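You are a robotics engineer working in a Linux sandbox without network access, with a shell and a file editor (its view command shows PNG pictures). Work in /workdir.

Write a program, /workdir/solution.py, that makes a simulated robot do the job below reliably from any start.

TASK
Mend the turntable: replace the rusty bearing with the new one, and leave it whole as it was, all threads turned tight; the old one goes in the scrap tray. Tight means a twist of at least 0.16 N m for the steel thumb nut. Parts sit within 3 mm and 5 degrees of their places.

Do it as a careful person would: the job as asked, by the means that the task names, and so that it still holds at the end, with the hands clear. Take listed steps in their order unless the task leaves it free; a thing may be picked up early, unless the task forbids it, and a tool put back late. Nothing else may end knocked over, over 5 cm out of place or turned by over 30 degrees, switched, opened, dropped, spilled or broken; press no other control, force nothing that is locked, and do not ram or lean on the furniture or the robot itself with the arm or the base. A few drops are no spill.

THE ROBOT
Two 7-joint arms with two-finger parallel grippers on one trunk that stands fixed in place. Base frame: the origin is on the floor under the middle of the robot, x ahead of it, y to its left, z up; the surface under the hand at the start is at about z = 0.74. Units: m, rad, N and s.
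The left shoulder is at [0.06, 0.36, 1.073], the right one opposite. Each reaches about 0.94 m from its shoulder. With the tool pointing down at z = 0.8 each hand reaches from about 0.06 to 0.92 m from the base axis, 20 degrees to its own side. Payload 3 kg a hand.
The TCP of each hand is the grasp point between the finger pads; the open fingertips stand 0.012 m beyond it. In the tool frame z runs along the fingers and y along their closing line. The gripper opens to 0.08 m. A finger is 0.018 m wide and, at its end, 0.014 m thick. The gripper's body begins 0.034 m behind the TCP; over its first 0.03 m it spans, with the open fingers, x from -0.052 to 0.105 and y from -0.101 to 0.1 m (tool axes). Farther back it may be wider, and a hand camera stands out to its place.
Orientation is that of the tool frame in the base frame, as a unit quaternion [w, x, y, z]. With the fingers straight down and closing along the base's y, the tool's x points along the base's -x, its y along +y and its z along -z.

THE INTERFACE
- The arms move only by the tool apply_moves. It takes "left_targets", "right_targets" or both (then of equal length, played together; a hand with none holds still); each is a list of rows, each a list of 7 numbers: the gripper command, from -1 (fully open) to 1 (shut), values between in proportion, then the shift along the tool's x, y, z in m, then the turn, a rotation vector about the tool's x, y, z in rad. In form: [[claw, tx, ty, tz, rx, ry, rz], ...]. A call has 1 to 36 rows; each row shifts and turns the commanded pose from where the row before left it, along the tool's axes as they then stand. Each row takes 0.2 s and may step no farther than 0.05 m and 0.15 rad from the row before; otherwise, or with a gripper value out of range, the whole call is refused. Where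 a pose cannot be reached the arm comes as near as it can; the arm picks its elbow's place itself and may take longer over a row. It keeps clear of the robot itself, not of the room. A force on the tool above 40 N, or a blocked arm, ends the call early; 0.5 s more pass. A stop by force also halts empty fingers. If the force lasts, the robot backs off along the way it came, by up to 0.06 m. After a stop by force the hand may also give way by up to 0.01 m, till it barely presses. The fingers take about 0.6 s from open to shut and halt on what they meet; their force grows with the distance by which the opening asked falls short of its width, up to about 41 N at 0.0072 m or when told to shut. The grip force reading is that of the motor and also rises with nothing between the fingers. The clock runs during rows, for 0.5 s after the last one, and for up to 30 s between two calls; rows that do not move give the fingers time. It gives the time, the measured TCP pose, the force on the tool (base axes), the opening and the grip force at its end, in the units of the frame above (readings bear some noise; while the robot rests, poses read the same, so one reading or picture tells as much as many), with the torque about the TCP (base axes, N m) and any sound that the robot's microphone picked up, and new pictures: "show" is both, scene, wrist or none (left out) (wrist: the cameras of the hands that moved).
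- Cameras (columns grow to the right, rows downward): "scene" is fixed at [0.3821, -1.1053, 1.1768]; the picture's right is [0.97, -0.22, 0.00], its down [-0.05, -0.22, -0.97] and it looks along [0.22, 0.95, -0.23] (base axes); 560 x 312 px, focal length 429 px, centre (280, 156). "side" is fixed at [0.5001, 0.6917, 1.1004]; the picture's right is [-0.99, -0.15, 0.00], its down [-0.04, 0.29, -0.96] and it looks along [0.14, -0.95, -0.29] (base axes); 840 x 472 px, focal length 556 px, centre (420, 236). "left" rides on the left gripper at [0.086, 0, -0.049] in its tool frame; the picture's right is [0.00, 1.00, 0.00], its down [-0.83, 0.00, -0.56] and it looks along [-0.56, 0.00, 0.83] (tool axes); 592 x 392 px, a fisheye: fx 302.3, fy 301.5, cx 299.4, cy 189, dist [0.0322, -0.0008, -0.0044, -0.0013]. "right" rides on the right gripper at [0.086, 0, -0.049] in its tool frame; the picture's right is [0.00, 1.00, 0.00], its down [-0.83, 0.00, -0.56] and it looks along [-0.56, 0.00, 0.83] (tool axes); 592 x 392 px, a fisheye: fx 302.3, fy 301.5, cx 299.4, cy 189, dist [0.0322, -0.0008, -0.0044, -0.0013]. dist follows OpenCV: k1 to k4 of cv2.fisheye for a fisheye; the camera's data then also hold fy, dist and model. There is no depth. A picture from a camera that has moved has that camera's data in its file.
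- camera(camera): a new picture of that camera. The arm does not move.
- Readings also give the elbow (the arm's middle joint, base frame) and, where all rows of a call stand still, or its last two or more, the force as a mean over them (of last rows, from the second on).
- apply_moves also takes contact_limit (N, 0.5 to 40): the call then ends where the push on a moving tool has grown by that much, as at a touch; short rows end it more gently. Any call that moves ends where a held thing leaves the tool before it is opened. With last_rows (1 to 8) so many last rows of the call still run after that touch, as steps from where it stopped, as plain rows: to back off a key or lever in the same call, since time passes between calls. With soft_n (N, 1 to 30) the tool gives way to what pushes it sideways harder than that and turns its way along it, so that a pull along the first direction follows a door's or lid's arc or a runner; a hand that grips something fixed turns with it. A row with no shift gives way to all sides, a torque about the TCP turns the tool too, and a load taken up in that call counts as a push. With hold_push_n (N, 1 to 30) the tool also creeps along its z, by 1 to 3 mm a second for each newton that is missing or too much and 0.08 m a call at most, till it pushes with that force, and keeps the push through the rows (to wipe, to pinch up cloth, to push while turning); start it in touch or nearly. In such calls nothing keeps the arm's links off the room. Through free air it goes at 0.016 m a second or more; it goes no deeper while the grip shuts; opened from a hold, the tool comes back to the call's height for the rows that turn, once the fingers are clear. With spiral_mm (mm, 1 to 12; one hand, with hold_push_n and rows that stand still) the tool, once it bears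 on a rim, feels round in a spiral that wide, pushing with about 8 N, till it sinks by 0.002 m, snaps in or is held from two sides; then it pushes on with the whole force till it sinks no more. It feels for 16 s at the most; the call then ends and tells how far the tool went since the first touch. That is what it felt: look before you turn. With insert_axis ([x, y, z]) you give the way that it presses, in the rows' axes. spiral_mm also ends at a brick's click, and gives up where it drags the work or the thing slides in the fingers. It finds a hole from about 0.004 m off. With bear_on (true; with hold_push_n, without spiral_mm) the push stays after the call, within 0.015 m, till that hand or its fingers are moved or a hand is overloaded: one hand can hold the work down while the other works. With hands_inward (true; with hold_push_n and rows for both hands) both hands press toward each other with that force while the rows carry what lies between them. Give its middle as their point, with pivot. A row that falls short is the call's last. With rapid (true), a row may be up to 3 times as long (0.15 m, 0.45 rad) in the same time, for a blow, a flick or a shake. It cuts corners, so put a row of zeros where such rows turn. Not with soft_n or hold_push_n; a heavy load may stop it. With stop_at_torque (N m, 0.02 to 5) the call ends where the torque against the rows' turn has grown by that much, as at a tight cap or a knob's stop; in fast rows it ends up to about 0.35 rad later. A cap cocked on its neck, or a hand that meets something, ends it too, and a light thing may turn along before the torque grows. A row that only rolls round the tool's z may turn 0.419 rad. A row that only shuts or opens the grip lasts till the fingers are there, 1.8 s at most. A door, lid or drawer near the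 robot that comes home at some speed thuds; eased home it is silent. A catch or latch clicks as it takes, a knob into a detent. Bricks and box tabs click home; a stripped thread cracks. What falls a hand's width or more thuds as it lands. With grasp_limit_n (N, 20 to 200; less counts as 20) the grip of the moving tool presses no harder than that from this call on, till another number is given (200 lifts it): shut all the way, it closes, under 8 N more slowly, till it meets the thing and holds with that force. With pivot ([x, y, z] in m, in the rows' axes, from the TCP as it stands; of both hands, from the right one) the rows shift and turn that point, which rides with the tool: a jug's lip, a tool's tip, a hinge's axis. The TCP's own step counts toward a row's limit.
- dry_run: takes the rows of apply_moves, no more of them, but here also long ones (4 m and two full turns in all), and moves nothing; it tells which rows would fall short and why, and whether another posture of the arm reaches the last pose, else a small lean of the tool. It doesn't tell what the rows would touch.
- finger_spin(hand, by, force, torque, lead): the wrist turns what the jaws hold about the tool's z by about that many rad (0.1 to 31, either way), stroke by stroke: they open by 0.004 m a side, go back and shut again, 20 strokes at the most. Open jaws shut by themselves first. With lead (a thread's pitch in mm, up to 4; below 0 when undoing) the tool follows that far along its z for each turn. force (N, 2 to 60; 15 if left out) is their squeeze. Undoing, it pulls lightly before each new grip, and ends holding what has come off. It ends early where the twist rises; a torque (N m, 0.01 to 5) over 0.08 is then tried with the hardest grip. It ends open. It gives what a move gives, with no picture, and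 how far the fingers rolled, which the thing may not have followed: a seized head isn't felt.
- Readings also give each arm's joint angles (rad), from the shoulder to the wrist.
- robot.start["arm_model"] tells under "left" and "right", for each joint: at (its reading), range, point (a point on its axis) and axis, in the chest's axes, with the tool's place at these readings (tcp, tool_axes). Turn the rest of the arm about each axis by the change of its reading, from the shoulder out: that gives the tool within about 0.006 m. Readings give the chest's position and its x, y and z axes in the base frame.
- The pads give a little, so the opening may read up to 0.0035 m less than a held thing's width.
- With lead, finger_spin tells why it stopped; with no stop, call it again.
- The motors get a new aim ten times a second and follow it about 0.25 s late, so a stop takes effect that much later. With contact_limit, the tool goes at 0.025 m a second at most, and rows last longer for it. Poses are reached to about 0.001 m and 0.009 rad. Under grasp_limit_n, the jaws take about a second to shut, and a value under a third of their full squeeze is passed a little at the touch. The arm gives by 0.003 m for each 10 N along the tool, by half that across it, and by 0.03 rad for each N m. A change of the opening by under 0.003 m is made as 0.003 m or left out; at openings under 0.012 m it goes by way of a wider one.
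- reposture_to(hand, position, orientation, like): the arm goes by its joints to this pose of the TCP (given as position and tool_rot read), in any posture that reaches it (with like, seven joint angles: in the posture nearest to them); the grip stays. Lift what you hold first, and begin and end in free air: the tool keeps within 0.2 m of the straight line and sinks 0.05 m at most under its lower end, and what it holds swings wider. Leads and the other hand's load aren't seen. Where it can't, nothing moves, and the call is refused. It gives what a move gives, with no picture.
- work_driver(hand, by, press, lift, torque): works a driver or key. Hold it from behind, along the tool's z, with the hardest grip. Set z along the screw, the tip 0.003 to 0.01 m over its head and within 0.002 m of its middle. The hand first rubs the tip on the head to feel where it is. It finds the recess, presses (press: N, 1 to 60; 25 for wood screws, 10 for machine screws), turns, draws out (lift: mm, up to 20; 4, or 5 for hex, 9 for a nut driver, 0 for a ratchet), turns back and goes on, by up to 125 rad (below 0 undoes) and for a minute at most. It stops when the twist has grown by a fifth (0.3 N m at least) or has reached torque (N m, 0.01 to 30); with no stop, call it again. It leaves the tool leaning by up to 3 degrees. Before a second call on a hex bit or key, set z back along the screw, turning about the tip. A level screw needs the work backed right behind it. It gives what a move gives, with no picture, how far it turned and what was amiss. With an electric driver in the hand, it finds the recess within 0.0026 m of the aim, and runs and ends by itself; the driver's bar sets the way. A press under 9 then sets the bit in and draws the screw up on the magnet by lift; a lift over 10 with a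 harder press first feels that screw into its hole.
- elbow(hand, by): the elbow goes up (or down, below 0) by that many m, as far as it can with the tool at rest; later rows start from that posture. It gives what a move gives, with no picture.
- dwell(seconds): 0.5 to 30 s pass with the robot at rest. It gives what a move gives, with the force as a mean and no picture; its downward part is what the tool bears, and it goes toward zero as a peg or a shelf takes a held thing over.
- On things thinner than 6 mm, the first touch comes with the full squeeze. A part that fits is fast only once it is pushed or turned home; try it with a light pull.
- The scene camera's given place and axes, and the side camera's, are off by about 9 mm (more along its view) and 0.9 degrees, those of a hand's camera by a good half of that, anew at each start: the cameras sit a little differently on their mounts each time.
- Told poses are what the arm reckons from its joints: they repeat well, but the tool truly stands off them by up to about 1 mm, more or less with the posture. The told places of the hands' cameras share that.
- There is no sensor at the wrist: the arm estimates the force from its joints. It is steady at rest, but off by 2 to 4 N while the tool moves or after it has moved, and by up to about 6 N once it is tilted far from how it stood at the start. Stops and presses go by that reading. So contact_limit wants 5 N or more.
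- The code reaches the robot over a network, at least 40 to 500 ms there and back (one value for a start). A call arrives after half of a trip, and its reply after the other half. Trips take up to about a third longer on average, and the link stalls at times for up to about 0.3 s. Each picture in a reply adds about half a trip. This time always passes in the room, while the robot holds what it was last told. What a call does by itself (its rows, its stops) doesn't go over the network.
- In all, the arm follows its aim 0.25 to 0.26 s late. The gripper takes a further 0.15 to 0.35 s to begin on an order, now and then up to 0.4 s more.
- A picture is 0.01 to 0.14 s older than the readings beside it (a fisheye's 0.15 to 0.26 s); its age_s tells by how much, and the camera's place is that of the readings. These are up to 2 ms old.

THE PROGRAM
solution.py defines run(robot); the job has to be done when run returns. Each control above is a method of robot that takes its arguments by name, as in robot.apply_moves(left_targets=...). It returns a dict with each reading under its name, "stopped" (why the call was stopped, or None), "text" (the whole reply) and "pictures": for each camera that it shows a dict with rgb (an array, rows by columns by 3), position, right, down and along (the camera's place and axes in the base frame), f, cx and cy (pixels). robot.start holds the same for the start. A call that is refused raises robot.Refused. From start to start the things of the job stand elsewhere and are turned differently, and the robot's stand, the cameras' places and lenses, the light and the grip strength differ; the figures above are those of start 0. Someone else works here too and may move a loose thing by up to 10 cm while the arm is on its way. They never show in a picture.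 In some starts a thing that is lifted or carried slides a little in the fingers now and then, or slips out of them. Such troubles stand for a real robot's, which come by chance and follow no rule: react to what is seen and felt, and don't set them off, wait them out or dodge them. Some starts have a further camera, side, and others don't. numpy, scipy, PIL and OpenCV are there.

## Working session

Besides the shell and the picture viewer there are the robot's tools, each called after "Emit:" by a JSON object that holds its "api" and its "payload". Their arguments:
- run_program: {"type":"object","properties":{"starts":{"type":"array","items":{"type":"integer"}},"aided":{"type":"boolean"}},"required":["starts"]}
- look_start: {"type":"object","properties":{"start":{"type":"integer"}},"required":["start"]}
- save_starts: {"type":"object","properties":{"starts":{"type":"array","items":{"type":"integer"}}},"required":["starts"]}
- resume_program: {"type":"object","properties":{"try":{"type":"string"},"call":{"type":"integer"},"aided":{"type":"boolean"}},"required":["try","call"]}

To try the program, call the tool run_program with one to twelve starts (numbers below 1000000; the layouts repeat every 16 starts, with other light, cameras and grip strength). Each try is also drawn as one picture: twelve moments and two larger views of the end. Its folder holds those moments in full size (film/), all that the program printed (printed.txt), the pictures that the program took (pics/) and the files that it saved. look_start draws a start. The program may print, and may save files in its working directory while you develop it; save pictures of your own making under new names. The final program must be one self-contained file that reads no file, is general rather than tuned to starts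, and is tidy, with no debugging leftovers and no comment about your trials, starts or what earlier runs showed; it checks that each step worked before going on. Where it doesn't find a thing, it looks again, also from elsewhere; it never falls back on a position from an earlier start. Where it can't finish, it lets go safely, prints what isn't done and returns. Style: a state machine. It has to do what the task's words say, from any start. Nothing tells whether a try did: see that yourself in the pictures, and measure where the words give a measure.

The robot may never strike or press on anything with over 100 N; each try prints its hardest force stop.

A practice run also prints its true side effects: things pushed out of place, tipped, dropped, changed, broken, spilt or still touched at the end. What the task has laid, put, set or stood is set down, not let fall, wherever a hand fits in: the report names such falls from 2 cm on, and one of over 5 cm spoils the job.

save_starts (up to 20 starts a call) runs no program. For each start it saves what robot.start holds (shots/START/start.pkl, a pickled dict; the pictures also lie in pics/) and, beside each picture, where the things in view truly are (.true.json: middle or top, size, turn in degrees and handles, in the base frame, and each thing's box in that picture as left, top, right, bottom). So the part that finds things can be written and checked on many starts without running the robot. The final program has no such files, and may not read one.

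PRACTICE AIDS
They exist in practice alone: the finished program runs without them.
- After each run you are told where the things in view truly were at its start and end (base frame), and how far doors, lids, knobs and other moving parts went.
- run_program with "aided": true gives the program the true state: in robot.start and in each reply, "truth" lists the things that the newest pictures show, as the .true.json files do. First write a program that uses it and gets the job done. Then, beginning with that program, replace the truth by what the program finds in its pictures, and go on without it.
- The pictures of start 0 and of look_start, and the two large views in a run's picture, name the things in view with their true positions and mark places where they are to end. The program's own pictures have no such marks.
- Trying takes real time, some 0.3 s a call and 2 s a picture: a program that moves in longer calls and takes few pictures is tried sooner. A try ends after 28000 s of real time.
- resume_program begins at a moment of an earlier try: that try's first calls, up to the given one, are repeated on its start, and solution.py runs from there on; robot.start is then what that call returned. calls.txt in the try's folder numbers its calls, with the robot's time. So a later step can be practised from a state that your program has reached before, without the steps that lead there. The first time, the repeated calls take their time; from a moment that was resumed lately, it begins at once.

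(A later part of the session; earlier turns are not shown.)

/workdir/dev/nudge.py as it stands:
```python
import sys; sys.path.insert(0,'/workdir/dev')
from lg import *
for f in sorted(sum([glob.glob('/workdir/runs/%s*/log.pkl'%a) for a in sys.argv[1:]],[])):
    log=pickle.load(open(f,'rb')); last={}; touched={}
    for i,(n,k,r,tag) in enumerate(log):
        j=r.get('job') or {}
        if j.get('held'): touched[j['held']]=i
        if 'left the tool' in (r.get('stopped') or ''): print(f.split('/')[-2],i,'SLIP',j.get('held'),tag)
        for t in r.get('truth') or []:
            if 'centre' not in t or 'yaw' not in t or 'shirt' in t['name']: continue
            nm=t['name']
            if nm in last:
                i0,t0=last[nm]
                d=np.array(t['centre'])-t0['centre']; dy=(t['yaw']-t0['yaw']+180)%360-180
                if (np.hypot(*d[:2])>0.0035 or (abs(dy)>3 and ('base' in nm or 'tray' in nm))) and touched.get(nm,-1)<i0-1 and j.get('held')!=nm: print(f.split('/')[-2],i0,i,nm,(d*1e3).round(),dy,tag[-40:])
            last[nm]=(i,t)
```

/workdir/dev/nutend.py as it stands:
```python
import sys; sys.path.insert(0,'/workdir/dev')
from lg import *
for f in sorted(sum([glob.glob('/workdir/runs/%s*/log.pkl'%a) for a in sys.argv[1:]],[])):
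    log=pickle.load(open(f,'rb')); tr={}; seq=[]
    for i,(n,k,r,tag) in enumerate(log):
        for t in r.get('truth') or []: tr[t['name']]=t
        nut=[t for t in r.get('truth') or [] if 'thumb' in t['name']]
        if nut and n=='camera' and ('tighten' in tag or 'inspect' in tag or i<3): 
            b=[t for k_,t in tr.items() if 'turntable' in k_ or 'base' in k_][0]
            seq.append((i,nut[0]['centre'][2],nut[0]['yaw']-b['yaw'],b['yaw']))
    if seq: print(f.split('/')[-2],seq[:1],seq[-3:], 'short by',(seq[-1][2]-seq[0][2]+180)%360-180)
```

Emit:
{"api": "run_program", "payload": {"starts": [112,113,114,115,116,117,118,119,120,121,122,123], "aided": true}}

```text
start 112: the program ran to its end; ended at 606 s after 364 calls; force stops 0; side effects: none; picture: runs/028_start112/film.png
truly, at the start (base frame, m): turntable base middle [0.719, -0.003, 0.802], turned -146.0 degrees; new bearing middle [0.629, 0.206, 0.75], turned -61.0 degrees; black index disc middle [0.719, -0.003, 0.791], turned -146.0 degrees; brass sleeve middle [0.719, -0.003, 0.807], turned -146.0 degrees; white platter middle [0.719, -0.003, 0.822], turned -146.0 degrees; blue collar middle [0.719, -0.003, 0.833], turned -146.0 degrees; steel thumb nut middle [0.719, -0.003, 0.847], turned -146.0 degrees; red dust cap middle [0.719, -0.003, 0.863], turned -146.0 degrees; rusty bearing middle [0.719, -0.003, 0.778], turned -146.0 degrees; turn scrap top [0.705, -0.151, 0.744], turned -73.0 degrees; spares tray middle [0.629, 0.206, 0.748], turned -61.0 degrees; folded teal t-shirt middle [0.555, -0.364, 0.771], turned -89.0 degrees; folded teal t-shirt middle [0.565, -0.36, 0.75], turned -91.0 degrees; cube care case middle [0.58, 0.4, 0.752], turned -90.0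 degrees; scrap tray middle [0.705, -0.151, 0.748], turned -73.0 degrees; trophy middle [0.715, -0.29, 0.766], turned -90.0 degrees
truly, at the end (base frame, m): turntable base middle [0.72, -0.003, 0.802], turned -146.0 degrees; new bearing middle [0.72, -0.003, 0.778], turned -74.0 degrees; black index disc middle [0.72, -0.003, 0.791], turned -142.0 degrees; brass sleeve middle [0.719, -0.003, 0.807], turned -146.0 degrees; white platter middle [0.72, -0.003, 0.822], turned -145.0 degrees; blue collar middle [0.72, -0.003, 0.833], turned -145.0 degrees; steel thumb nut middle [0.72, -0.003, 0.847], turned 115.0 degrees; red dust cap middle [0.72, -0.003, 0.863], turned -145.0 degrees; rusty bearing middle [0.707, -0.151, 0.75], turned -169.0 degrees; turn scrap top [0.706, -0.151, 0.744], turned -73.0 degrees; red oil dropper middle [0.503, 0.55, 0.771], turned -90.0 degrees; blue dropper cap middle [0.452, 0.55, 0.751], turned -90.0 degrees; yellow tension key middle [0.555, 0.55, 0.763], turned -90.0 degrees; folded teal t-shirt middle [0.555, -0.364, 0.771], turned -89.0 degrees; cube care case middle [0.58, 0.4, 0.752], turned -90.0 degrees; green tin lid middle [0.613, 0.55, 0.745], turned -90.0 degrees
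#364 t=606 The turntable is mended.

start 113: the program ran to its end; ended at 680 s after 352 calls; force stops 0; side effects: none; picture: runs/028_start113/film.png
truly, at the start (base frame, m): turntable base middle [0.626, -0.013, 0.802], turned -114.0 degrees; new bearing middle [0.655, 0.157, 0.75], turned -112.0 degrees; black index disc middle [0.626, -0.013, 0.791], turned -114.0 degrees; brass sleeve middle [0.626, -0.013, 0.807], turned -114.0 degrees; white platter middle [0.626, -0.013, 0.822], turned -114.0 degrees; blue collar middle [0.626, -0.013, 0.833], turned -114.0 degrees; steel thumb nut middle [0.626, -0.013, 0.847], turned -114.0 degrees; red dust cap middle [0.626, -0.013, 0.863], turned -114.0 degrees; rusty bearing middle [0.626, -0.013, 0.778], turned -114.0 degrees; turn scrap top [0.676, -0.212, 0.744], turned -53.0 degrees; folded teal t-shirt middle [0.555, -0.414, 0.771], turned -89.0 degrees; folded teal t-shirt middle [0.565, -0.41, 0.75], turned -91.0 degrees; spares tray middle [0.655, 0.157, 0.748], turned -112.0 degrees; trophy middle [0.715, -0.34, 0.766], turned -90.0 degrees; scrap tray middle [0.676, -0.212, 0.748], turned -53.0 degrees; cube care case middle [0.58, 0.35, 0.752], turned -90.0 degrees
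truly, at the end (base frame, m): turntable base middle [0.627, -0.013, 0.802], turned -114.0 degrees; new bearing middle [0.627, -0.014, 0.778], turned -150.0 degrees; black index disc middle [0.627, -0.014, 0.791], turned -112.0 degrees; brass sleeve middle [0.627, -0.013, 0.807], turned -113.0 degrees; white platter middle [0.627, -0.013, 0.822], turned -107.0 degrees; blue collar middle [0.627, -0.014, 0.833], turned -113.0 degrees; steel thumb nut middle [0.627, -0.013, 0.847], turned 170.0 degrees; red dust cap middle [0.627, -0.013, 0.863], turned -113.0 degrees; rusty bearing middle [0.677, -0.212, 0.75], turned -131.0 degrees; turn scrap top [0.676, -0.212, 0.744], turned -53.0 degrees; red oil dropper middle [0.503, 0.5, 0.771], turned -90.0 degrees; blue dropper cap middle [0.452, 0.5, 0.751], turned -90.0 degrees; yellow tension key middle [0.555, 0.5, 0.763], turned -90.0 degrees; folded teal t-shirt middle [0.555, -0.414, 0.771], turned -89.0 degrees; folded teal t-shirt middle [0.565, -0.41, 0.75], turned -91.0 degrees; green tin lid middle [0.613, 0.5, 0.745], turned -90.0 degrees
#120 t=244 Setback in 'park': the held part slipped out of the fingers
#122 t=251 Looking for the white platter.
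#352 t=680 The turntable is mended.

start 114: the program ran to its end; ended at 743 s after 448 calls; force stops 0; side effects: none; picture: runs/028_start114/film.png
truly, at the start (base frame, m): turntable base middle [0.738, 0.047, 0.802], turned -84.0 degrees; new bearing middle [0.713, 0.243, 0.75], turned -113.0 degrees; black index disc middle [0.738, 0.047, 0.791], turned -84.0 degrees; brass sleeve middle [0.738, 0.047, 0.807], turned -84.0 degrees; white platter middle [0.738, 0.047, 0.822], turned -84.0 degrees; blue collar middle [0.738, 0.047, 0.833], turned -84.0 degrees; steel thumb nut middle [0.738, 0.047, 0.847], turned -84.0 degrees; red dust cap middle [0.738, 0.047, 0.863], turned -84.0 degrees; rusty bearing middle [0.738, 0.047, 0.778], turned -84.0 degrees; turn scrap top [0.671, -0.107, 0.744], turned -117.0 degrees; folded teal t-shirt middle [0.605, -0.314, 0.771], turned -89.0 degrees; folded teal t-shirt middle [0.615, -0.31, 0.75], turned -91.0 degrees; trophy middle [0.765, -0.24, 0.766], turned -90.0 degrees; scrap tray middle [0.671, -0.107, 0.748], turned -117.0 degrees; medal middle [0.835, -0.24, 0.749], turned -86.0 degrees; gift box middle [0.815, -0.35, 0.76], turned -90.0 degrees
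truly, at the end (base frame, m): turntable base middle [0.762, 0.104, 0.802], turned -85.0 degrees; new bearing middle [0.762, 0.104, 0.778], turned -123.0 degrees; black index disc middle [0.762, 0.104, 0.791], turned -72.0 degrees; brass sleeve middle [0.762, 0.104, 0.807], turned -115.0 degrees; white platter middle [0.762, 0.104, 0.822], turned -80.0 degrees; blue collar middle [0.762, 0.104, 0.833], turned -94.0 degrees; steel thumb nut middle [0.762, 0.104, 0.847], turned -174.0 degrees; red dust cap middle [0.762, 0.104, 0.863], turned -79.0 degrees; rusty bearing middle [0.672, -0.105, 0.75], turned -111.0 degrees; turn scrap top [0.672, -0.107, 0.744], turned -117.0 degrees; blue dropper cap middle [0.502, 0.6, 0.751], turned -90.0 degrees; red oil dropper middle [0.553, 0.6, 0.771], turned -90.0 degrees; yellow tension key middle [0.605, 0.6, 0.763], turned -90.0 degrees; cube care case middle [0.63, 0.45, 0.752], turned -90.0 degrees
#153 t=267 Setback in 'take_off': the held part slipped out of the fingers
#219 t=365 Setback in 'fetch': the held part slipped out of the fingers
#221 t=369 Looking for the brass sleeve.
#238 t=395 Setback in 'rescue': the fingers did not close on the brass sleeve
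#240 t=402 Looking for the brass sleeve.
#257 t=428 Setback in 'rescue': the fingers did not close on the brass sleeve
#259 t=435 Looking for the brass sleeve.
#291 t=500 Looking for the brass sleeve.
#448 t=743 The turntable is mended.

start 115: the program ran to its end; ended at 539 s after 337 calls; force stops 0; side effects: none; picture: runs/028_start115/film.png
truly, at the start (base frame, m): turntable base middle [0.588, 0.1, 0.802], turned -112.0 degrees; new bearing middle [0.634, 0.263, 0.75], turned -125.0 degrees; black index disc middle [0.588, 0.1, 0.791], turned -112.0 degrees; brass sleeve middle [0.588, 0.1, 0.807], turned -112.0 degrees; white platter middle [0.588, 0.1, 0.822], turned -112.0 degrees; blue collar middle [0.588, 0.1, 0.833], turned -112.0 degrees; steel thumb nut middle [0.588, 0.1, 0.847], turned -112.0 degrees; red dust cap middle [0.588, 0.1, 0.863], turned -112.0 degrees; rusty bearing middle [0.588, 0.1, 0.778], turned -112.0 degrees; turn scrap top [0.662, -0.065, 0.744], turned -101.0 degrees; folded teal t-shirt middle [0.505, -0.264, 0.771], turned -89.0 degrees; trophy middle [0.665, -0.19, 0.766], turned -90.0 degrees; folded teal t-shirt middle [0.515, -0.26, 0.75], turned -91.0 degrees; medal middle [0.735, -0.19, 0.749], turned -86.0 degrees; gift box middle [0.715, -0.3, 0.76], turned -90.0 degrees; scrap tray middle [0.662, -0.065, 0.748], turned -101.0 degrees
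truly, at the end (base frame, m): turntable base middle [0.587, 0.1, 0.802], turned -112.0 degrees; new bearing middle [0.588, 0.1, 0.778], turned -141.0 degrees; black index disc middle [0.588, 0.1, 0.791], turned -110.0 degrees; brass sleeve middle [0.587, 0.1, 0.807], turned -114.0 degrees; white platter middle [0.588, 0.1, 0.822], turned -111.0 degrees; blue collar middle [0.588, 0.1, 0.833], turned -113.0 degrees; steel thumb nut middle [0.587, 0.1, 0.847], turned 139.0 degrees; red dust cap middle [0.587, 0.1, 0.863], turned -114.0 degrees; rusty bearing middle [0.663, -0.065, 0.75], turned -106.0 degrees; turn scrap top [0.662, -0.066, 0.744], turned -101.0 degrees; red oil dropper middle [0.453, 0.65, 0.771], turned -90.0 degrees; cube care case middle [0.53, 0.5, 0.752], turned -90.0 degrees; blue dropper cap middle [0.402, 0.65, 0.751], turned -90.0 degrees; yellow tension key middle [0.505, 0.65, 0.763], turned -90.0 degrees; green tin lid middle [0.563, 0.65, 0.745], turned -90.0 degrees; big cube core middle [0.57, -0.695, 0.779], turned -90.0 degrees
#337 t=539 The turntable is mended.

start 116: the program ran to its end; ended at 577 s after 347 calls; force stops 0; side effects: none; picture: runs/028_start116/film.png
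truly, at the start (base frame, m): turntable base middle [0.756, 0.064, 0.802], turned -93.0 degrees; new bearing middle [0.708, 0.249, 0.75], turned -109.0 degrees; black index disc middle [0.756, 0.064, 0.791], turned -93.0 degrees; brass sleeve middle [0.756, 0.064, 0.807], turned -93.0 degrees; white platter middle [0.756, 0.064, 0.822], turned -93.0 degrees; blue collar middle [0.756, 0.064, 0.833], turned -93.0 degrees; steel thumb nut middle [0.756, 0.064, 0.847], turned -93.0 degrees; red dust cap middle [0.756, 0.064, 0.863], turned -93.0 degrees; rusty bearing middle [0.756, 0.064, 0.778], turned -93.0 degrees; turn scrap top [0.758, -0.09, 0.744], turned -88.0 degrees; folded teal t-shirt middle [0.655, -0.315, 0.771], turned -89.0 degrees; folded teal t-shirt middle [0.665, -0.311, 0.75], turned -91.0 degrees; spares tray middle [0.708, 0.249, 0.748], turned -109.0 degrees; scrap tray middle [0.758, -0.09, 0.748], turned -88.0 degrees; trophy middle [0.815, -0.24, 0.766], turned -90.0 degrees; cube care case middle [0.68, 0.45, 0.752], turned -90.0 degrees
truly, at the end (base frame, m): turntable base middle [0.757, 0.064, 0.802], turned -93.0 degrees; new bearing middle [0.757, 0.064, 0.778], turned -123.0 degrees; black index disc middle [0.756, 0.063, 0.791], turned -95.0 degrees; brass sleeve middle [0.757, 0.063, 0.807], turned -92.0 degrees; white platter middle [0.757, 0.064, 0.822], turned -97.0 degrees; blue collar middle [0.757, 0.064, 0.833], turned -90.0 degrees; steel thumb nut middle [0.757, 0.064, 0.847], turned 165.0 degrees; red dust cap middle [0.757, 0.064, 0.863], turned -93.0 degrees; rusty bearing middle [0.757, -0.091, 0.75], turned -124.0 degrees; turn scrap top [0.758, -0.09, 0.744], turned -88.0 degrees; blue dropper cap middle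 [0.552, 0.6, 0.751], turned -90.0 degrees; red oil dropper middle [0.603, 0.6, 0.771], turned -90.0 degrees; yellow tension key middle [0.655, 0.6, 0.763], turned -90.0 degrees
#153 t=265 Setback in 'take_off': the held part slipped out of the fingers
#347 t=577 The turntable is mended.

start 117: the program ran to its end; ended at 576 s after 366 calls; force stops 0; side effects: none; picture: runs/028_start117/film.png
truly, at the start (base frame, m): turntable base middle [0.62, -0.016, 0.802], turned -46.0 degrees; new bearing middle [0.681, 0.151, 0.75], turned -110.0 degrees; black index disc middle [0.62, -0.016, 0.791], turned -46.0 degrees; brass sleeve middle [0.62, -0.016, 0.807], turned -46.0 degrees; white platter middle [0.62, -0.016, 0.822], turned -46.0 degrees; blue collar middle [0.62, -0.016, 0.833], turned -46.0 degrees; steel thumb nut middle [0.62, -0.016, 0.847], turned -46.0 degrees; red dust cap middle [0.62, -0.016, 0.863], turned -46.0 degrees; rusty bearing middle [0.62, -0.016, 0.778], turned -46.0 degrees; turn scrap top [0.658, -0.178, 0.744], turned -75.0 degrees; trophy middle [0.665, -0.34, 0.766], turned -90.0 degrees; scrap tray middle [0.658, -0.178, 0.748], turned -75.0 degrees; folded teal t-shirt middle [0.505, -0.415, 0.771], turned -89.0 degrees; folded teal t-shirt middle [0.515, -0.411, 0.75], turned -91.0 degrees; medal middle [0.735, -0.34, 0.749], turned -86.0 degrees; gift box middle [0.715, -0.45, 0.76], turned -90.0 degrees
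truly, at the end (base frame, m): turntable base middle [0.62, -0.016, 0.802], turned -46.0 degrees; new bearing middle [0.62, -0.016, 0.778], turned -146.0 degrees; black index disc middle [0.62, -0.015, 0.791], turned -47.0 degrees; brass sleeve middle [0.62, -0.015, 0.807], turned -50.0 degrees; white platter middle [0.62, -0.016, 0.822], turned -41.0 degrees; blue collar middle [0.62, -0.016, 0.833], turned -44.0 degrees; steel thumb nut middle [0.62, -0.016, 0.847], turned -164.0 degrees; red dust cap middle [0.62, -0.016, 0.863], turned -47.0 degrees; rusty bearing middle [0.658, -0.178, 0.75], turned -60.0 degrees; turn scrap top [0.658, -0.178, 0.744], turned -75.0 degrees; red oil dropper middle [0.453, 0.5, 0.771], turned -90.0 degrees; blue dropper cap middle [0.402, 0.5, 0.751], turned -90.0 degrees; yellow tension key middle [0.505, 0.5, 0.763], turned -90.0 degrees; folded teal t-shirt middle [0.505, -0.415, 0.771], turned -89.0 degrees; folded teal t-shirt middle [0.515, -0.411, 0.75], turned -91.0 degrees; green tin lid middle [0.563, 0.5, 0.745], turned -90.0 degrees
#225 t=363 Setback in 'fetch': the held part slipped out of the fingers
#227 t=366 Looking for the white platter.
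#366 t=576 The turntable is mended.

start 118: the program ran to its end; ended at 562 s after 342 calls; force stops 0; side effects: none; picture: runs/028_start118/film.png
truly, at the start (base frame, m): turntable base middle [0.633, 0.053, 0.802], turned -49.0 degrees; new bearing middle [0.661, 0.266, 0.75], turned -127.0 degrees; black index disc middle [0.633, 0.053, 0.791], turned -49.0 degrees; brass sleeve middle [0.633, 0.053, 0.807], turned -49.0 degrees; white platter middle [0.633, 0.053, 0.822], turned -49.0 degrees; blue collar middle [0.633, 0.053, 0.833], turned -49.0 degrees; steel thumb nut middle [0.633, 0.053, 0.847], turned -49.0 degrees; red dust cap middle [0.633, 0.053, 0.863], turned -49.0 degrees; rusty bearing middle [0.633, 0.053, 0.778], turned -49.0 degrees; turn scrap top [0.712, -0.095, 0.744], turned -75.0 degrees; folded teal t-shirt middle [0.555, -0.314, 0.771], turned -89.0 degrees; spares tray middle [0.661, 0.266, 0.748], turned -127.0 degrees; folded teal t-shirt middle [0.565, -0.31, 0.75], turned -91.0 degrees; trophy middle [0.715, -0.24, 0.766], turned -90.0 degrees; cube care case middle [0.58, 0.45, 0.752], turned -90.0 degrees; scrap tray middle [0.712, -0.095, 0.748], turned -75.0 degrees
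truly, at the end (base frame, m): turntable base middle [0.633, 0.053, 0.802], turned -49.0 degrees; new bearing middle [0.633, 0.053, 0.778], turned -145.0 degrees; black index disc middle [0.633, 0.053, 0.791], turned -47.0 degrees; brass sleeve middle [0.633, 0.053, 0.807], turned -49.0 degrees; white platter middle [0.633, 0.053, 0.822], turned -44.0 degrees; blue collar middle [0.633, 0.053, 0.833], turned -48.0 degrees; steel thumb nut middle [0.633, 0.053, 0.847], turned -158.0 degrees; red dust cap middle [0.633, 0.053, 0.863], turned -50.0 degrees; rusty bearing middle [0.714, -0.093, 0.75], turned -42.0 degrees; turn scrap top [0.712, -0.096, 0.744], turned -75.0 degrees; red oil dropper middle [0.503, 0.6, 0.771], turned -90.0 degrees; blue dropper cap middle [0.452, 0.6, 0.751], turned -90.0 degrees; yellow tension key middle [0.555, 0.6, 0.763], turned -90.0 degrees; cube care case middle [0.58, 0.45, 0.752], turned -90.0 degrees; folded teal t-shirt middle [0.555, -0.314, 0.771], turned -89.0 degrees; green tin lid middle [0.613, 0.6, 0.745], turned -90.0 degrees
#342 t=562 The turntable is mended.

start 119: the program ran to its end; ended at 595 s after 335 calls; force stops 0; side effects: none; picture: runs/028_start119/film.png
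truly, at the start (base frame, m): turntable base middle [0.599, 0.123, 0.802], turned -105.0 degrees; new bearing middle [0.65, 0.339, 0.75], turned -87.0 degrees; black index disc middle [0.599, 0.123, 0.791], turned -105.0 degrees; brass sleeve middle [0.599, 0.123, 0.807], turned -105.0 degrees; white platter middle [0.599, 0.123, 0.822], turned -105.0 degrees; blue collar middle [0.599, 0.123, 0.833], turned -105.0 degrees; steel thumb nut middle [0.599, 0.123, 0.847], turned -105.0 degrees; red dust cap middle [0.599, 0.123, 0.863], turned -105.0 degrees; rusty bearing middle [0.599, 0.123, 0.778], turned -105.0 degrees; turn scrap top [0.671, -0.046, 0.744], turned -110.0 degrees; trophy middle [0.665, -0.19, 0.766], turned -90.0 degrees; folded teal t-shirt middle [0.505, -0.264, 0.771], turned -89.0 degrees; scrap tray middle [0.671, -0.046, 0.748], turned -110.0 degrees; folded teal t-shirt middle [0.515, -0.26, 0.75], turned -91.0 degrees; medal middle [0.735, -0.19, 0.749], turned -86.0 degrees; gift box middle [0.715, -0.3, 0.76], turned -90.0 degrees
truly, at the end (base frame, m): turntable base middle [0.599, 0.123, 0.802], turned -105.0 degrees; new bearing middle [0.599, 0.123, 0.778], turned -108.0 degrees; black index disc middle [0.599, 0.123, 0.791], turned -63.0 degrees; brass sleeve middle [0.599, 0.122, 0.807], turned -109.0 degrees; white platter middle [0.599, 0.122, 0.822], turned -105.0 degrees; blue collar middle [0.599, 0.123, 0.833], turned -119.0 degrees; steel thumb nut middle [0.599, 0.123, 0.847], turned 150.0 degrees; red dust cap middle [0.599, 0.123, 0.863], turned -105.0 degrees; rusty bearing middle [0.671, -0.045, 0.75], turned -115.0 degrees; turn scrap top [0.671, -0.046, 0.744], turned -110.0 degrees; red oil dropper middle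 [0.453, 0.65, 0.771], turned -90.0 degrees; cube care case middle [0.53, 0.5, 0.752], turned -90.0 degrees; yellow tension key middle [0.505, 0.65, 0.763], turned -90.0 degrees; green tin lid middle [0.563, 0.65, 0.745], turned -90.0 degrees; big cube core middle [0.57, -0.695, 0.779], turned -90.0 degrees; folded teal t-shirt middle [0.505, -0.264, 0.771], turned -89.0 degrees
#335 t=595 The turntable is mended.

start 120: the program ran to its end; ended at 663 s after 347 calls; force stops 0; side effects: none; picture: runs/028_start120/film.png
truly, at the start (base frame, m): turntable base middle [0.551, 0.101, 0.802], turned -115.0 degrees; new bearing middle [0.775, 0.183, 0.75], turned -123.0 degrees; black index disc middle [0.551, 0.101, 0.791], turned -115.0 degrees; brass sleeve middle [0.551, 0.101, 0.807], turned -115.0 degrees; white platter middle [0.551, 0.101, 0.822], turned -115.0 degrees; blue collar middle [0.551, 0.101, 0.833], turned -115.0 degrees; steel thumb nut middle [0.551, 0.101, 0.847], turned -115.0 degrees; red dust cap middle [0.551, 0.101, 0.863], turned -115.0 degrees; rusty bearing middle [0.551, 0.101, 0.778], turned -115.0 degrees; turn scrap top [0.713, -0.043, 0.744], turned -77.0 degrees; folded teal t-shirt middle [0.605, -0.314, 0.771], turned -89.0 degrees; trophy middle [0.765, -0.24, 0.766], turned -90.0 degrees; folded teal t-shirt middle [0.615, -0.31, 0.75], turned -91.0 degrees; scrap tray middle [0.713, -0.043, 0.748], turned -77.0 degrees; medal middle [0.835, -0.24, 0.749], turned -86.0 degrees; cube care case middle [0.63, 0.45, 0.752], turned -90.0 degrees
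truly, at the end (base frame, m): turntable base middle [0.551, 0.101, 0.802], turned -115.0 degrees; new bearing middle [0.551, 0.101, 0.778], turned -135.0 degrees; black index disc middle [0.551, 0.101, 0.791], turned -116.0 degrees; brass sleeve middle [0.551, 0.101, 0.807], turned -124.0 degrees; white platter middle [0.551, 0.102, 0.822], turned -102.0 degrees; blue collar middle [0.551, 0.101, 0.833], turned -105.0 degrees; steel thumb nut middle [0.551, 0.101, 0.847], turned -120.0 degrees; red dust cap middle [0.551, 0.101, 0.863], turned -116.0 degrees; rusty bearing middle [0.712, -0.042, 0.75], turned -121.0 degrees; turn scrap top [0.713, -0.043, 0.744], turned -77.0 degrees; blue dropper cap middle [0.502, 0.6, 0.751], turned -90.0 degrees; red oil dropper middle [0.553, 0.6, 0.771], turned -90.0 degrees; yellow tension key middle [0.605, 0.6, 0.763], turned -90.0 degrees; cube care case middle [0.63, 0.45, 0.752], turned -90.0 degrees
#89 t=187 Setback in 'park': the held part slipped out of the fingers
#90 t=188 Looking for the steel thumb nut.
#347 t=663 The turntable is mended.

start 121: the program ran to its end; ended at 564 s after 350 calls; force stops 0; side effects: none; picture: runs/028_start121/film.png
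truly, at the start (base frame, m): turntable base middle [0.543, -0.043, 0.802], turned -90.0 degrees; new bearing middle [0.521, 0.151, 0.75], turned -103.0 degrees; black index disc middle [0.543, -0.043, 0.791], turned -90.0 degrees; brass sleeve middle [0.543, -0.043, 0.807], turned -90.0 degrees; white platter middle [0.543, -0.043, 0.822], turned -90.0 degrees; blue collar middle [0.543, -0.043, 0.833], turned -90.0 degrees; steel thumb nut middle [0.543, -0.043, 0.847], turned -90.0 degrees; red dust cap middle [0.543, -0.043, 0.863], turned -90.0 degrees; rusty bearing middle [0.543, -0.043, 0.778], turned -90.0 degrees; turn scrap top [0.532, -0.167, 0.744], turned -91.0 degrees; orange cloth middle [0.711, 0.286, 0.755], its own corners [[0.679, 0.386, 0.741], [0.713, 0.311, 0.741], [0.788, 0.224, 0.741], [0.758, 0.324, 0.742]], 27% lying open; trophy middle [0.615, -0.34, 0.766], turned -90.0 degrees; scrap tray middle [0.532, -0.167, 0.748], turned -91.0 degrees; folded teal t-shirt middle [0.455, -0.415, 0.771], turned -89.0 degrees; spares tray middle [0.521, 0.151, 0.748], turned -103.0 degrees; leaflet middle [0.894, 0.315, 0.873], turned -90.0 degrees
truly, at the end (base frame, m): turntable base middle [0.543, -0.044, 0.802], turned -90.0 degrees; new bearing middle [0.544, -0.044, 0.778], turned -131.0 degrees; black index disc middle [0.544, -0.044, 0.791], turned -90.0 degrees; brass sleeve middle [0.544, -0.043, 0.807], turned -93.0 degrees; white platter middle [0.544, -0.044, 0.822], turned -89.0 degrees; blue collar middle [0.544, -0.044, 0.833], turned -89.0 degrees; steel thumb nut middle [0.543, -0.044, 0.847], turned 173.0 degrees; red dust cap middle [0.543, -0.044, 0.863], turned -90.0 degrees; rusty bearing middle [0.532, -0.166, 0.75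], turned 19.0 degrees; turn scrap top [0.532, -0.167, 0.744], turned -91.0 degrees; red oil dropper middle [0.403, 0.5, 0.771], turned -90.0 degrees; yellow tension key middle [0.455, 0.5, 0.763], turned -90.0 degrees; folded teal t-shirt middle [0.455, -0.415, 0.771], turned -89.0 degrees; blue dropper cap middle [0.352, 0.5, 0.751], turned -90.0 degrees; green tin lid middle [0.513, 0.5, 0.745], turned -90.0 degrees; folded teal t-shirt middle [0.465, -0.411, 0.75], turned -91.0 degrees
#350 t=564 The turntable is mended.

start 122: the program ran to its end; ended at 572 s after 335 calls; force stops 0; side effects: none; picture: runs/028_start122/film.png
truly, at the start (base frame, m): turntable base middle [0.605, 0.114, 0.802], turned -115.0 degrees; new bearing middle [0.636, 0.323, 0.75], turned -76.0 degrees; black index disc middle [0.605, 0.114, 0.791], turned -115.0 degrees; brass sleeve middle [0.605, 0.114, 0.807], turned -115.0 degrees; white platter middle [0.605, 0.114, 0.822], turned -115.0 degrees; blue collar middle [0.605, 0.114, 0.833], turned -115.0 degrees; steel thumb nut middle [0.605, 0.114, 0.847], turned -115.0 degrees; red dust cap middle [0.605, 0.114, 0.863], turned -115.0 degrees; rusty bearing middle [0.605, 0.114, 0.778], turned -115.0 degrees; turn scrap top [0.568, -0.059, 0.744], turned -85.0 degrees; trophy middle [0.665, -0.19, 0.766], turned -90.0 degrees; spares tray middle [0.636, 0.323, 0.748], turned -76.0 degrees; cube care case middle [0.53, 0.5, 0.752], turned -90.0 degrees; medal middle [0.735, -0.19, 0.749], turned -86.0 degrees; scrap tray middle [0.568, -0.059, 0.748], turned -85.0 degrees; folded teal t-shirt middle [0.505, -0.264, 0.771], turned -89.0 degrees
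truly, at the end (base frame, m): turntable base middle [0.605, 0.114, 0.802], turned -115.0 degrees; new bearing middle [0.606, 0.115, 0.778], turned -110.0 degrees; black index disc middle [0.606, 0.115, 0.791], turned -115.0 degrees; brass sleeve middle [0.605, 0.114, 0.807], turned -120.0 degrees; white platter middle [0.606, 0.114, 0.822], turned -116.0 degrees; blue collar middle [0.606, 0.114, 0.833], turned -115.0 degrees; steel thumb nut middle [0.605, 0.114, 0.847], turned 150.0 degrees; red dust cap middle [0.605, 0.114, 0.863], turned -115.0 degrees; rusty bearing middle [0.569, -0.058, 0.75], turned -145.0 degrees; turn scrap top [0.568, -0.059, 0.744], turned -85.0 degrees; red oil dropper middle [0.453, 0.65, 0.771], turned -90.0 degrees; cube care case middle [0.53, 0.5, 0.752], turned -90.0 degrees; yellow tension key middle [0.505, 0.65, 0.763], turned -90.0 degrees; green tin lid middle [0.563, 0.65, 0.745], turned -90.0 degrees; big cube core middle [0.57, -0.695, 0.779], turned -90.0 degrees; folded teal t-shirt middle [0.505, -0.264, 0.771], turned -89.0 degrees
#335 t=572 The turntable is mended.

start 123: the program ran to its end; ended at 564 s after 348 calls; force stops 0; side effects: none; picture: runs/028_start123/film.png
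truly, at the start (base frame, m): turntable base middle [0.758, 0.083, 0.802], turned -59.0 degrees; new bearing middle [0.693, 0.236, 0.75], turned -68.0 degrees; black index disc middle [0.758, 0.083, 0.791], turned -59.0 degrees; brass sleeve middle [0.758, 0.083, 0.807], turned -59.0 degrees; white platter middle [0.758, 0.083, 0.822], turned -59.0 degrees; blue collar middle [0.758, 0.083, 0.833], turned -59.0 degrees; steel thumb nut middle [0.758, 0.083, 0.847], turned -59.0 degrees; red dust cap middle [0.758, 0.083, 0.863], turned -59.0 degrees; rusty bearing middle [0.758, 0.083, 0.778], turned -59.0 degrees; turn scrap top [0.686, -0.107, 0.744], turned -63.0 degrees; folded teal t-shirt middle [0.605, -0.314, 0.771], turned -89.0 degrees; folded teal t-shirt middle [0.615, -0.31, 0.75], turned -91.0 degrees; cube care case middle [0.63, 0.45, 0.752], turned -90.0 degrees; spares tray middle [0.693, 0.236, 0.748], turned -68.0 degrees; scrap tray middle [0.686, -0.107, 0.748], turned -63.0 degrees; trophy middle [0.765, -0.24, 0.766], turned -90.0 degrees
truly, at the end (base frame, m): turntable base middle [0.757, 0.083, 0.802], turned -59.0 degrees; new bearing middle [0.758, 0.083, 0.778], turned -50.0 degrees; black index disc middle [0.757, 0.083, 0.791], turned -41.0 degrees; brass sleeve middle [0.757, 0.083, 0.807], turned -60.0 degrees; white platter middle [0.757, 0.083, 0.822], turned -60.0 degrees; blue collar middle [0.757, 0.083, 0.833], turned -60.0 degrees; steel thumb nut middle [0.757, 0.083, 0.847], turned -161.0 degrees; red dust cap middle [0.757, 0.083, 0.863], turned -60.0 degrees; rusty bearing middle [0.688, -0.106, 0.75], turned -104.0 degrees; turn scrap top [0.687, -0.107, 0.744], turned -63.0 degrees; blue dropper cap middle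 [0.502, 0.6, 0.751], turned -90.0 degrees; red oil dropper middle [0.553, 0.6, 0.771], turned -90.0 degrees; yellow tension key middle [0.605, 0.6, 0.763], turned -90.0 degrees; cube care case middle [0.63, 0.45, 0.752], turned -90.0 degrees
#348 t=564 The turntable is mended.
```

```bash
cd /workdir; cat runs/028_start114/notes.txt | cut -c1-220; python3 dev/nudge.py 028 2>&1 | tail -20; python3 dev/nutend.py 028 | tail -14
```

```text
       #26 t=43 take_off/ease_to/feel_to/lift_to/move/play ['heard: pop']
       #153 t=267 take_off/ease_to/feel_to/lift_to/move/play ['stopped in row 5 (left hand): the held thing left the tool; the commanded pose is now the measured one']
#153 t=267 Setback in 'take_off': the held part slipped out of the fingers
     room new bearing left 4.2
     held new bearing [ 0.8 -1.1 -2.2] 0.66
     on 65.3
     held black index disc [ 1.2 -1.1 -2. ] 0.65
       #219 t=365 fetch/lift_to/move/play ['stopped in row 4 (left hand): the held thing left the tool; the commanded pose is now the measured one']
#219 t=365 Setback in 'fetch': the held part slipped out of the fingers
#221 t=369 Looking for the brass sleeve.
     fallen brass sleeve [0.6   0.196 0.753] 89 0.6
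     grasp left [0. 0. 8.] [ 0.6   -0.15   0.022  0.012  0.95   0.017  0.457] 12.0
     missed brass sleeve 0.0178
     missed brass sleeve 0.0178
#238 t=395 Setback in 'rescue': the fingers did not close on the brass sleeve
#240 t=402 Looking for the brass sleeve.
     fallen brass sleeve [0.6   0.195 0.751] 86 0.62
     grasp left [0. 0. 7.] [ 0.584 -0.15   0.022  0.012  0.95   0.016  0.409] 12.0
     missed brass sleeve 0.0178
     missed brass sleeve 0.0178
#257 t=428 Setback in 'rescue': the fingers did not close on the brass sleeve
#259 t=435 Looking for the brass sleeve.
     fallen brass sleeve [0.6   0.195 0.752] 90 0.63
     grasp right [0. 0. 8.] [ 2.06  -0.4    0.022  0.012  0.95   0.016  0.213] 12.0
#291 t=500 Looking for the brass sleeve.
     fallen brass sleeve [ 0.6   -0.066  0.749] 1 0.86
     room brass sleeve left 9.3
     held brass sleeve [ 0.1 -1.2 -1.9] 0.7
     held white platter [ 0.6 -1.2 -2.1] 0.81
     held blue collar [ 1.1 -1.2 -1.4] 0.8
     held steel thumb nut [ 1.8 -1.  -3.9] 0.66
     twist 0.0 []
     twist 0.0 [0.28 0.25 0.17 0.11 0.17 0.14 0.1  0.33 0.45 0.35 0.35]
     held red dust cap [ 0.7 -1.1 -1.9] 0.57
       #441 t=730 fit/push_down/play ['heard: snap']
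     cap heard: snap
#448 t=743 The turntable is mended.
028_start113 120 SLIP white platter park/set_down/lift_to/move/play
028_start113 140 141 steel thumb nut [-60. -37.   0.] 4.0 park/set_down/lift_to/move/play
028_start113 141 142 steel thumb nut [-6. -3.  0.] 1.0 park/set_down
028_start114 153 SLIP rusty bearing take_off/ease_to/feel_to/lift_to/move/play
028_start114 172 173 turntable base [25. 56.  0.] 0.0 fetch/travel/move/play
028_start114 219 SLIP brass sleeve fetch/lift_to/move/play
028_start116 153 SLIP rusty bearing take_off/ease_to/feel_to/lift_to/move/play
028_start117 225 SLIP white platter fetch/lift_to/move/play
028_start120 89 SLIP steel thumb nut park/set_down/travel/move/play
028_start123 181 182 black index disc [-6. 88.  0.] 1.0 fetch/move/play
028_start112 [(260, 0.854, 261.0, -146.0)] [(262, 0.854, 261.0, -146.0), (264, 0.854, 261.0, -146.0), (363, 0.847, 261.0, -146.0)] short by 0.0
028_start113 [(272, 0.854, 285.0, -114.0)] [(274, 0.854, 285.0, -114.0), (276, 0.854, 285.0, -114.0), (351, 0.847, 284.0, -114.0)] short by -1.0
028_start114 [(367, 0.854, -88.0, -85.0)] [(369, 0.854, -88.0, -85.0), (371, 0.854, -88.0, -85.0), (447, 0.847, -89.0, -85.0)] short by -1.0
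028_start115 [(260, 0.854, 252.0, -112.0)] [(262, 0.854, 252.0, -112.0), (264, 0.854, 252.0, -112.0), (336, 0.847, 251.0, -112.0)] short by -1.0
028_start116 [(272, 0.854, 261.0, -93.0)] [(274, 0.854, 261.0, -93.0), (276, 0.854, 261.0, -93.0), (346, 0.847, 258.0, -93.0)] short by -3.0
028_start117 [(285, 0.854, -117.0, -46.0)] [(287, 0.854, -117.0, -46.0), (289, 0.854, -117.0, -46.0), (365, 0.847, -118.0, -46.0)] short by -1.0
028_start118 [(260, 0.854, -109.0, -49.0)] [(262, 0.854, -109.0, -49.0), (264, 0.854, -109.0, -49.0), (341, 0.847, -109.0, -49.0)] short by 0.0
028_start119 [(260, 0.854, 255.0, -105.0)] [(262, 0.854, 255.0, -105.0), (264, 0.854, 255.0, -105.0), (334, 0.847, 255.0, -105.0)] short by 0.0
028_start120 [(270, 0.854, -4.0, -115.0)] [(272, 0.854, -4.0, -115.0), (274, 0.854, -4.0, -115.0), (346, 0.847, -5.0, -115.0)] short by -1.0
028_start121 [(269, 0.854, 262.0, -90.0)] [(271, 0.854, 262.0, -90.0), (273, 0.854, 262.0, -90.0), (349, 0.847, 263.0, -90.0)] short by 1.0
028_start122 [(259, 0.854, 265.0, -115.0)] [(261, 0.854, 265.0, -115.0), (263, 0.854, 265.0, -115.0), (334, 0.847, 265.0, -115.0)] short by 0.0
028_start123 [(268, 0.854, -100.0, -59.0)] [(270, 0.854, -100.0, -59.0), (272, 0.854, -100.0, -59.0), (347, 0.847, -102.0, -59.0)] short by -2.0
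```

```bash
cd /workdir; for s in 112 113 115 116 117 118 119 120 121 122 123; do echo == $s; grep -v "held \|twist\|cap heard\|snap" runs/028_start$s/notes.txt | cut -c1-170; done; grep -h twist runs/028*/notes.txt | grep -v "\[\]"
```

```text
== 112
       #26 t=46 take_off/ease_to/feel_to/lift_to/move/play ['heard: pop']
     room new bearing left 4.2
#364 t=606 The turntable is mended.
== 113
       #29 t=61 take_off/ease_to/feel_to/lift_to/move/play ['heard: pop']
#122 t=251 Looking for the white platter.
     fallen white platter [ 0.567 -0.144  0.748] 1 0.85
     room new bearing right 3.8
     on 21.2
#352 t=680 The turntable is mended.
== 115
       #25 t=43 take_off/close_on/shut_on/grip/play ['heard: pop']
     room new bearing left 4.2
#337 t=539 The turntable is mended.
== 116
       #26 t=44 take_off/ease_to/feel_to/lift_to/move/play ['heard: pop']
     room new bearing left 4.2
     on 2.1
     on 2.1
     wiggled 1.6
#347 t=577 The turntable is mended.
== 117
       #29 t=52 take_off/ease_to/feel_to/lift_to/move/play ['heard: pop']
     down blue collar 3.3
     room new bearing right 4.2
     room new bearing right 4.2
#227 t=366 Looking for the white platter.
     fallen white platter [0.509 0.044 0.748] 2 0.85
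     seen steel thumb nut 0.65
#366 t=576 The turntable is mended.
== 118
       #26 t=44 take_off/ease_to/feel_to/lift_to/move/play ['heard: pop']
     room new bearing left 4.2
#342 t=562 The turntable is mended.
== 119
       #26 t=49 take_off/ease_to/feel_to/lift_to/move/play ['heard: pop']
     room new bearing left 4.2
     room black index disc left 11.6
#335 t=595 The turntable is mended.
== 120
       #26 t=52 take_off/ease_to/feel_to/lift_to/move/play ['heard: pop']
     sits steel thumb nut 0.94
#90 t=188 Looking for the steel thumb nut.
     fallen steel thumb nut [0.588 0.231 0.751] 1 0.7
     down blue collar -4.0
     room new bearing left 4.0
     on 54.6
     room white platter left 11.5
     on 21.1
     room steel thumb nut left 5.1
#347 t=663 The turntable is mended.
== 121
       #29 t=52 take_off/ease_to/feel_to/lift_to/move/play ['heard: pop']
     room new bearing right 4.2
     on 65.2
     on 9.5
#350 t=564 The turntable is mended.
== 122
       #24 t=46 take_off/ease_to/feel_to/lift_to/move/play ['heard: pop']
     room new bearing left 1.4
     room black index disc left 11.8
     on 15.4
#335 t=572 The turntable is mended.
== 123
       #26 t=44 take_off/ease_to/feel_to/lift_to/move/play ['heard: pop']
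     room new bearing left 4.2
     on 64.8
#348 t=564 The turntable is mended.
     twist 0.0 [-0.06 -0.18 -0.19 -0.04 -0.23  0.03  0.02  0.06 -0.13  0.01  0.08  0.  ]
     twist 0.0 [ 0.2   0.25  0.1   0.14  0.21  0.16 -0.16  0.28  0.45  0.27  0.21  0.13]
     twist 0.0 [0.26 0.14 0.49 0.43 0.2  0.26]
     twist 0.0 [0.2  0.1  0.   0.2  0.21 0.21 0.45 0.33 0.35 0.21]
     twist 0.0 [0.28 0.25 0.17 0.11 0.17 0.14 0.1  0.33 0.45 0.35 0.35]
     twist 0.0 [0.14 0.23 0.33 0.31 0.21 0.41]
     twist 0.07 [0.32 0.24 0.54 0.45 0.29]
     twist 0.06 [0.5  0.28 0.22 0.26 0.14 0.04 0.01 0.02 0.26 0.45 0.35 0.2 ]
     twist 0.0 [ 0.16  0.26  0.21  0.25  0.23  0.14  0.14 -0.04 -0.07  0.19  0.53  0.47]
     twist 0.0 [0.05 0.06 0.23 0.29 0.19 0.31 0.55 0.34 0.32]
     twist 0.06 [0.24 0.2  0.15 0.17 0.02 0.22 0.25 0.19 0.27 0.29 0.51 0.66]
     twist 0.34 [ 0.36  0.27  0.21  0.01 -0.04 -0.18 -0.24  0.02  0.4   0.26  0.23]
     twist 0.06 [0.26 0.23 0.21 0.18 0.22 0.14 0.34 0.35 0.45 0.42]
     twist 0.0 [0.25 0.17 0.25 0.14 0.   0.13 0.49 0.61 0.42 0.2 ]
```

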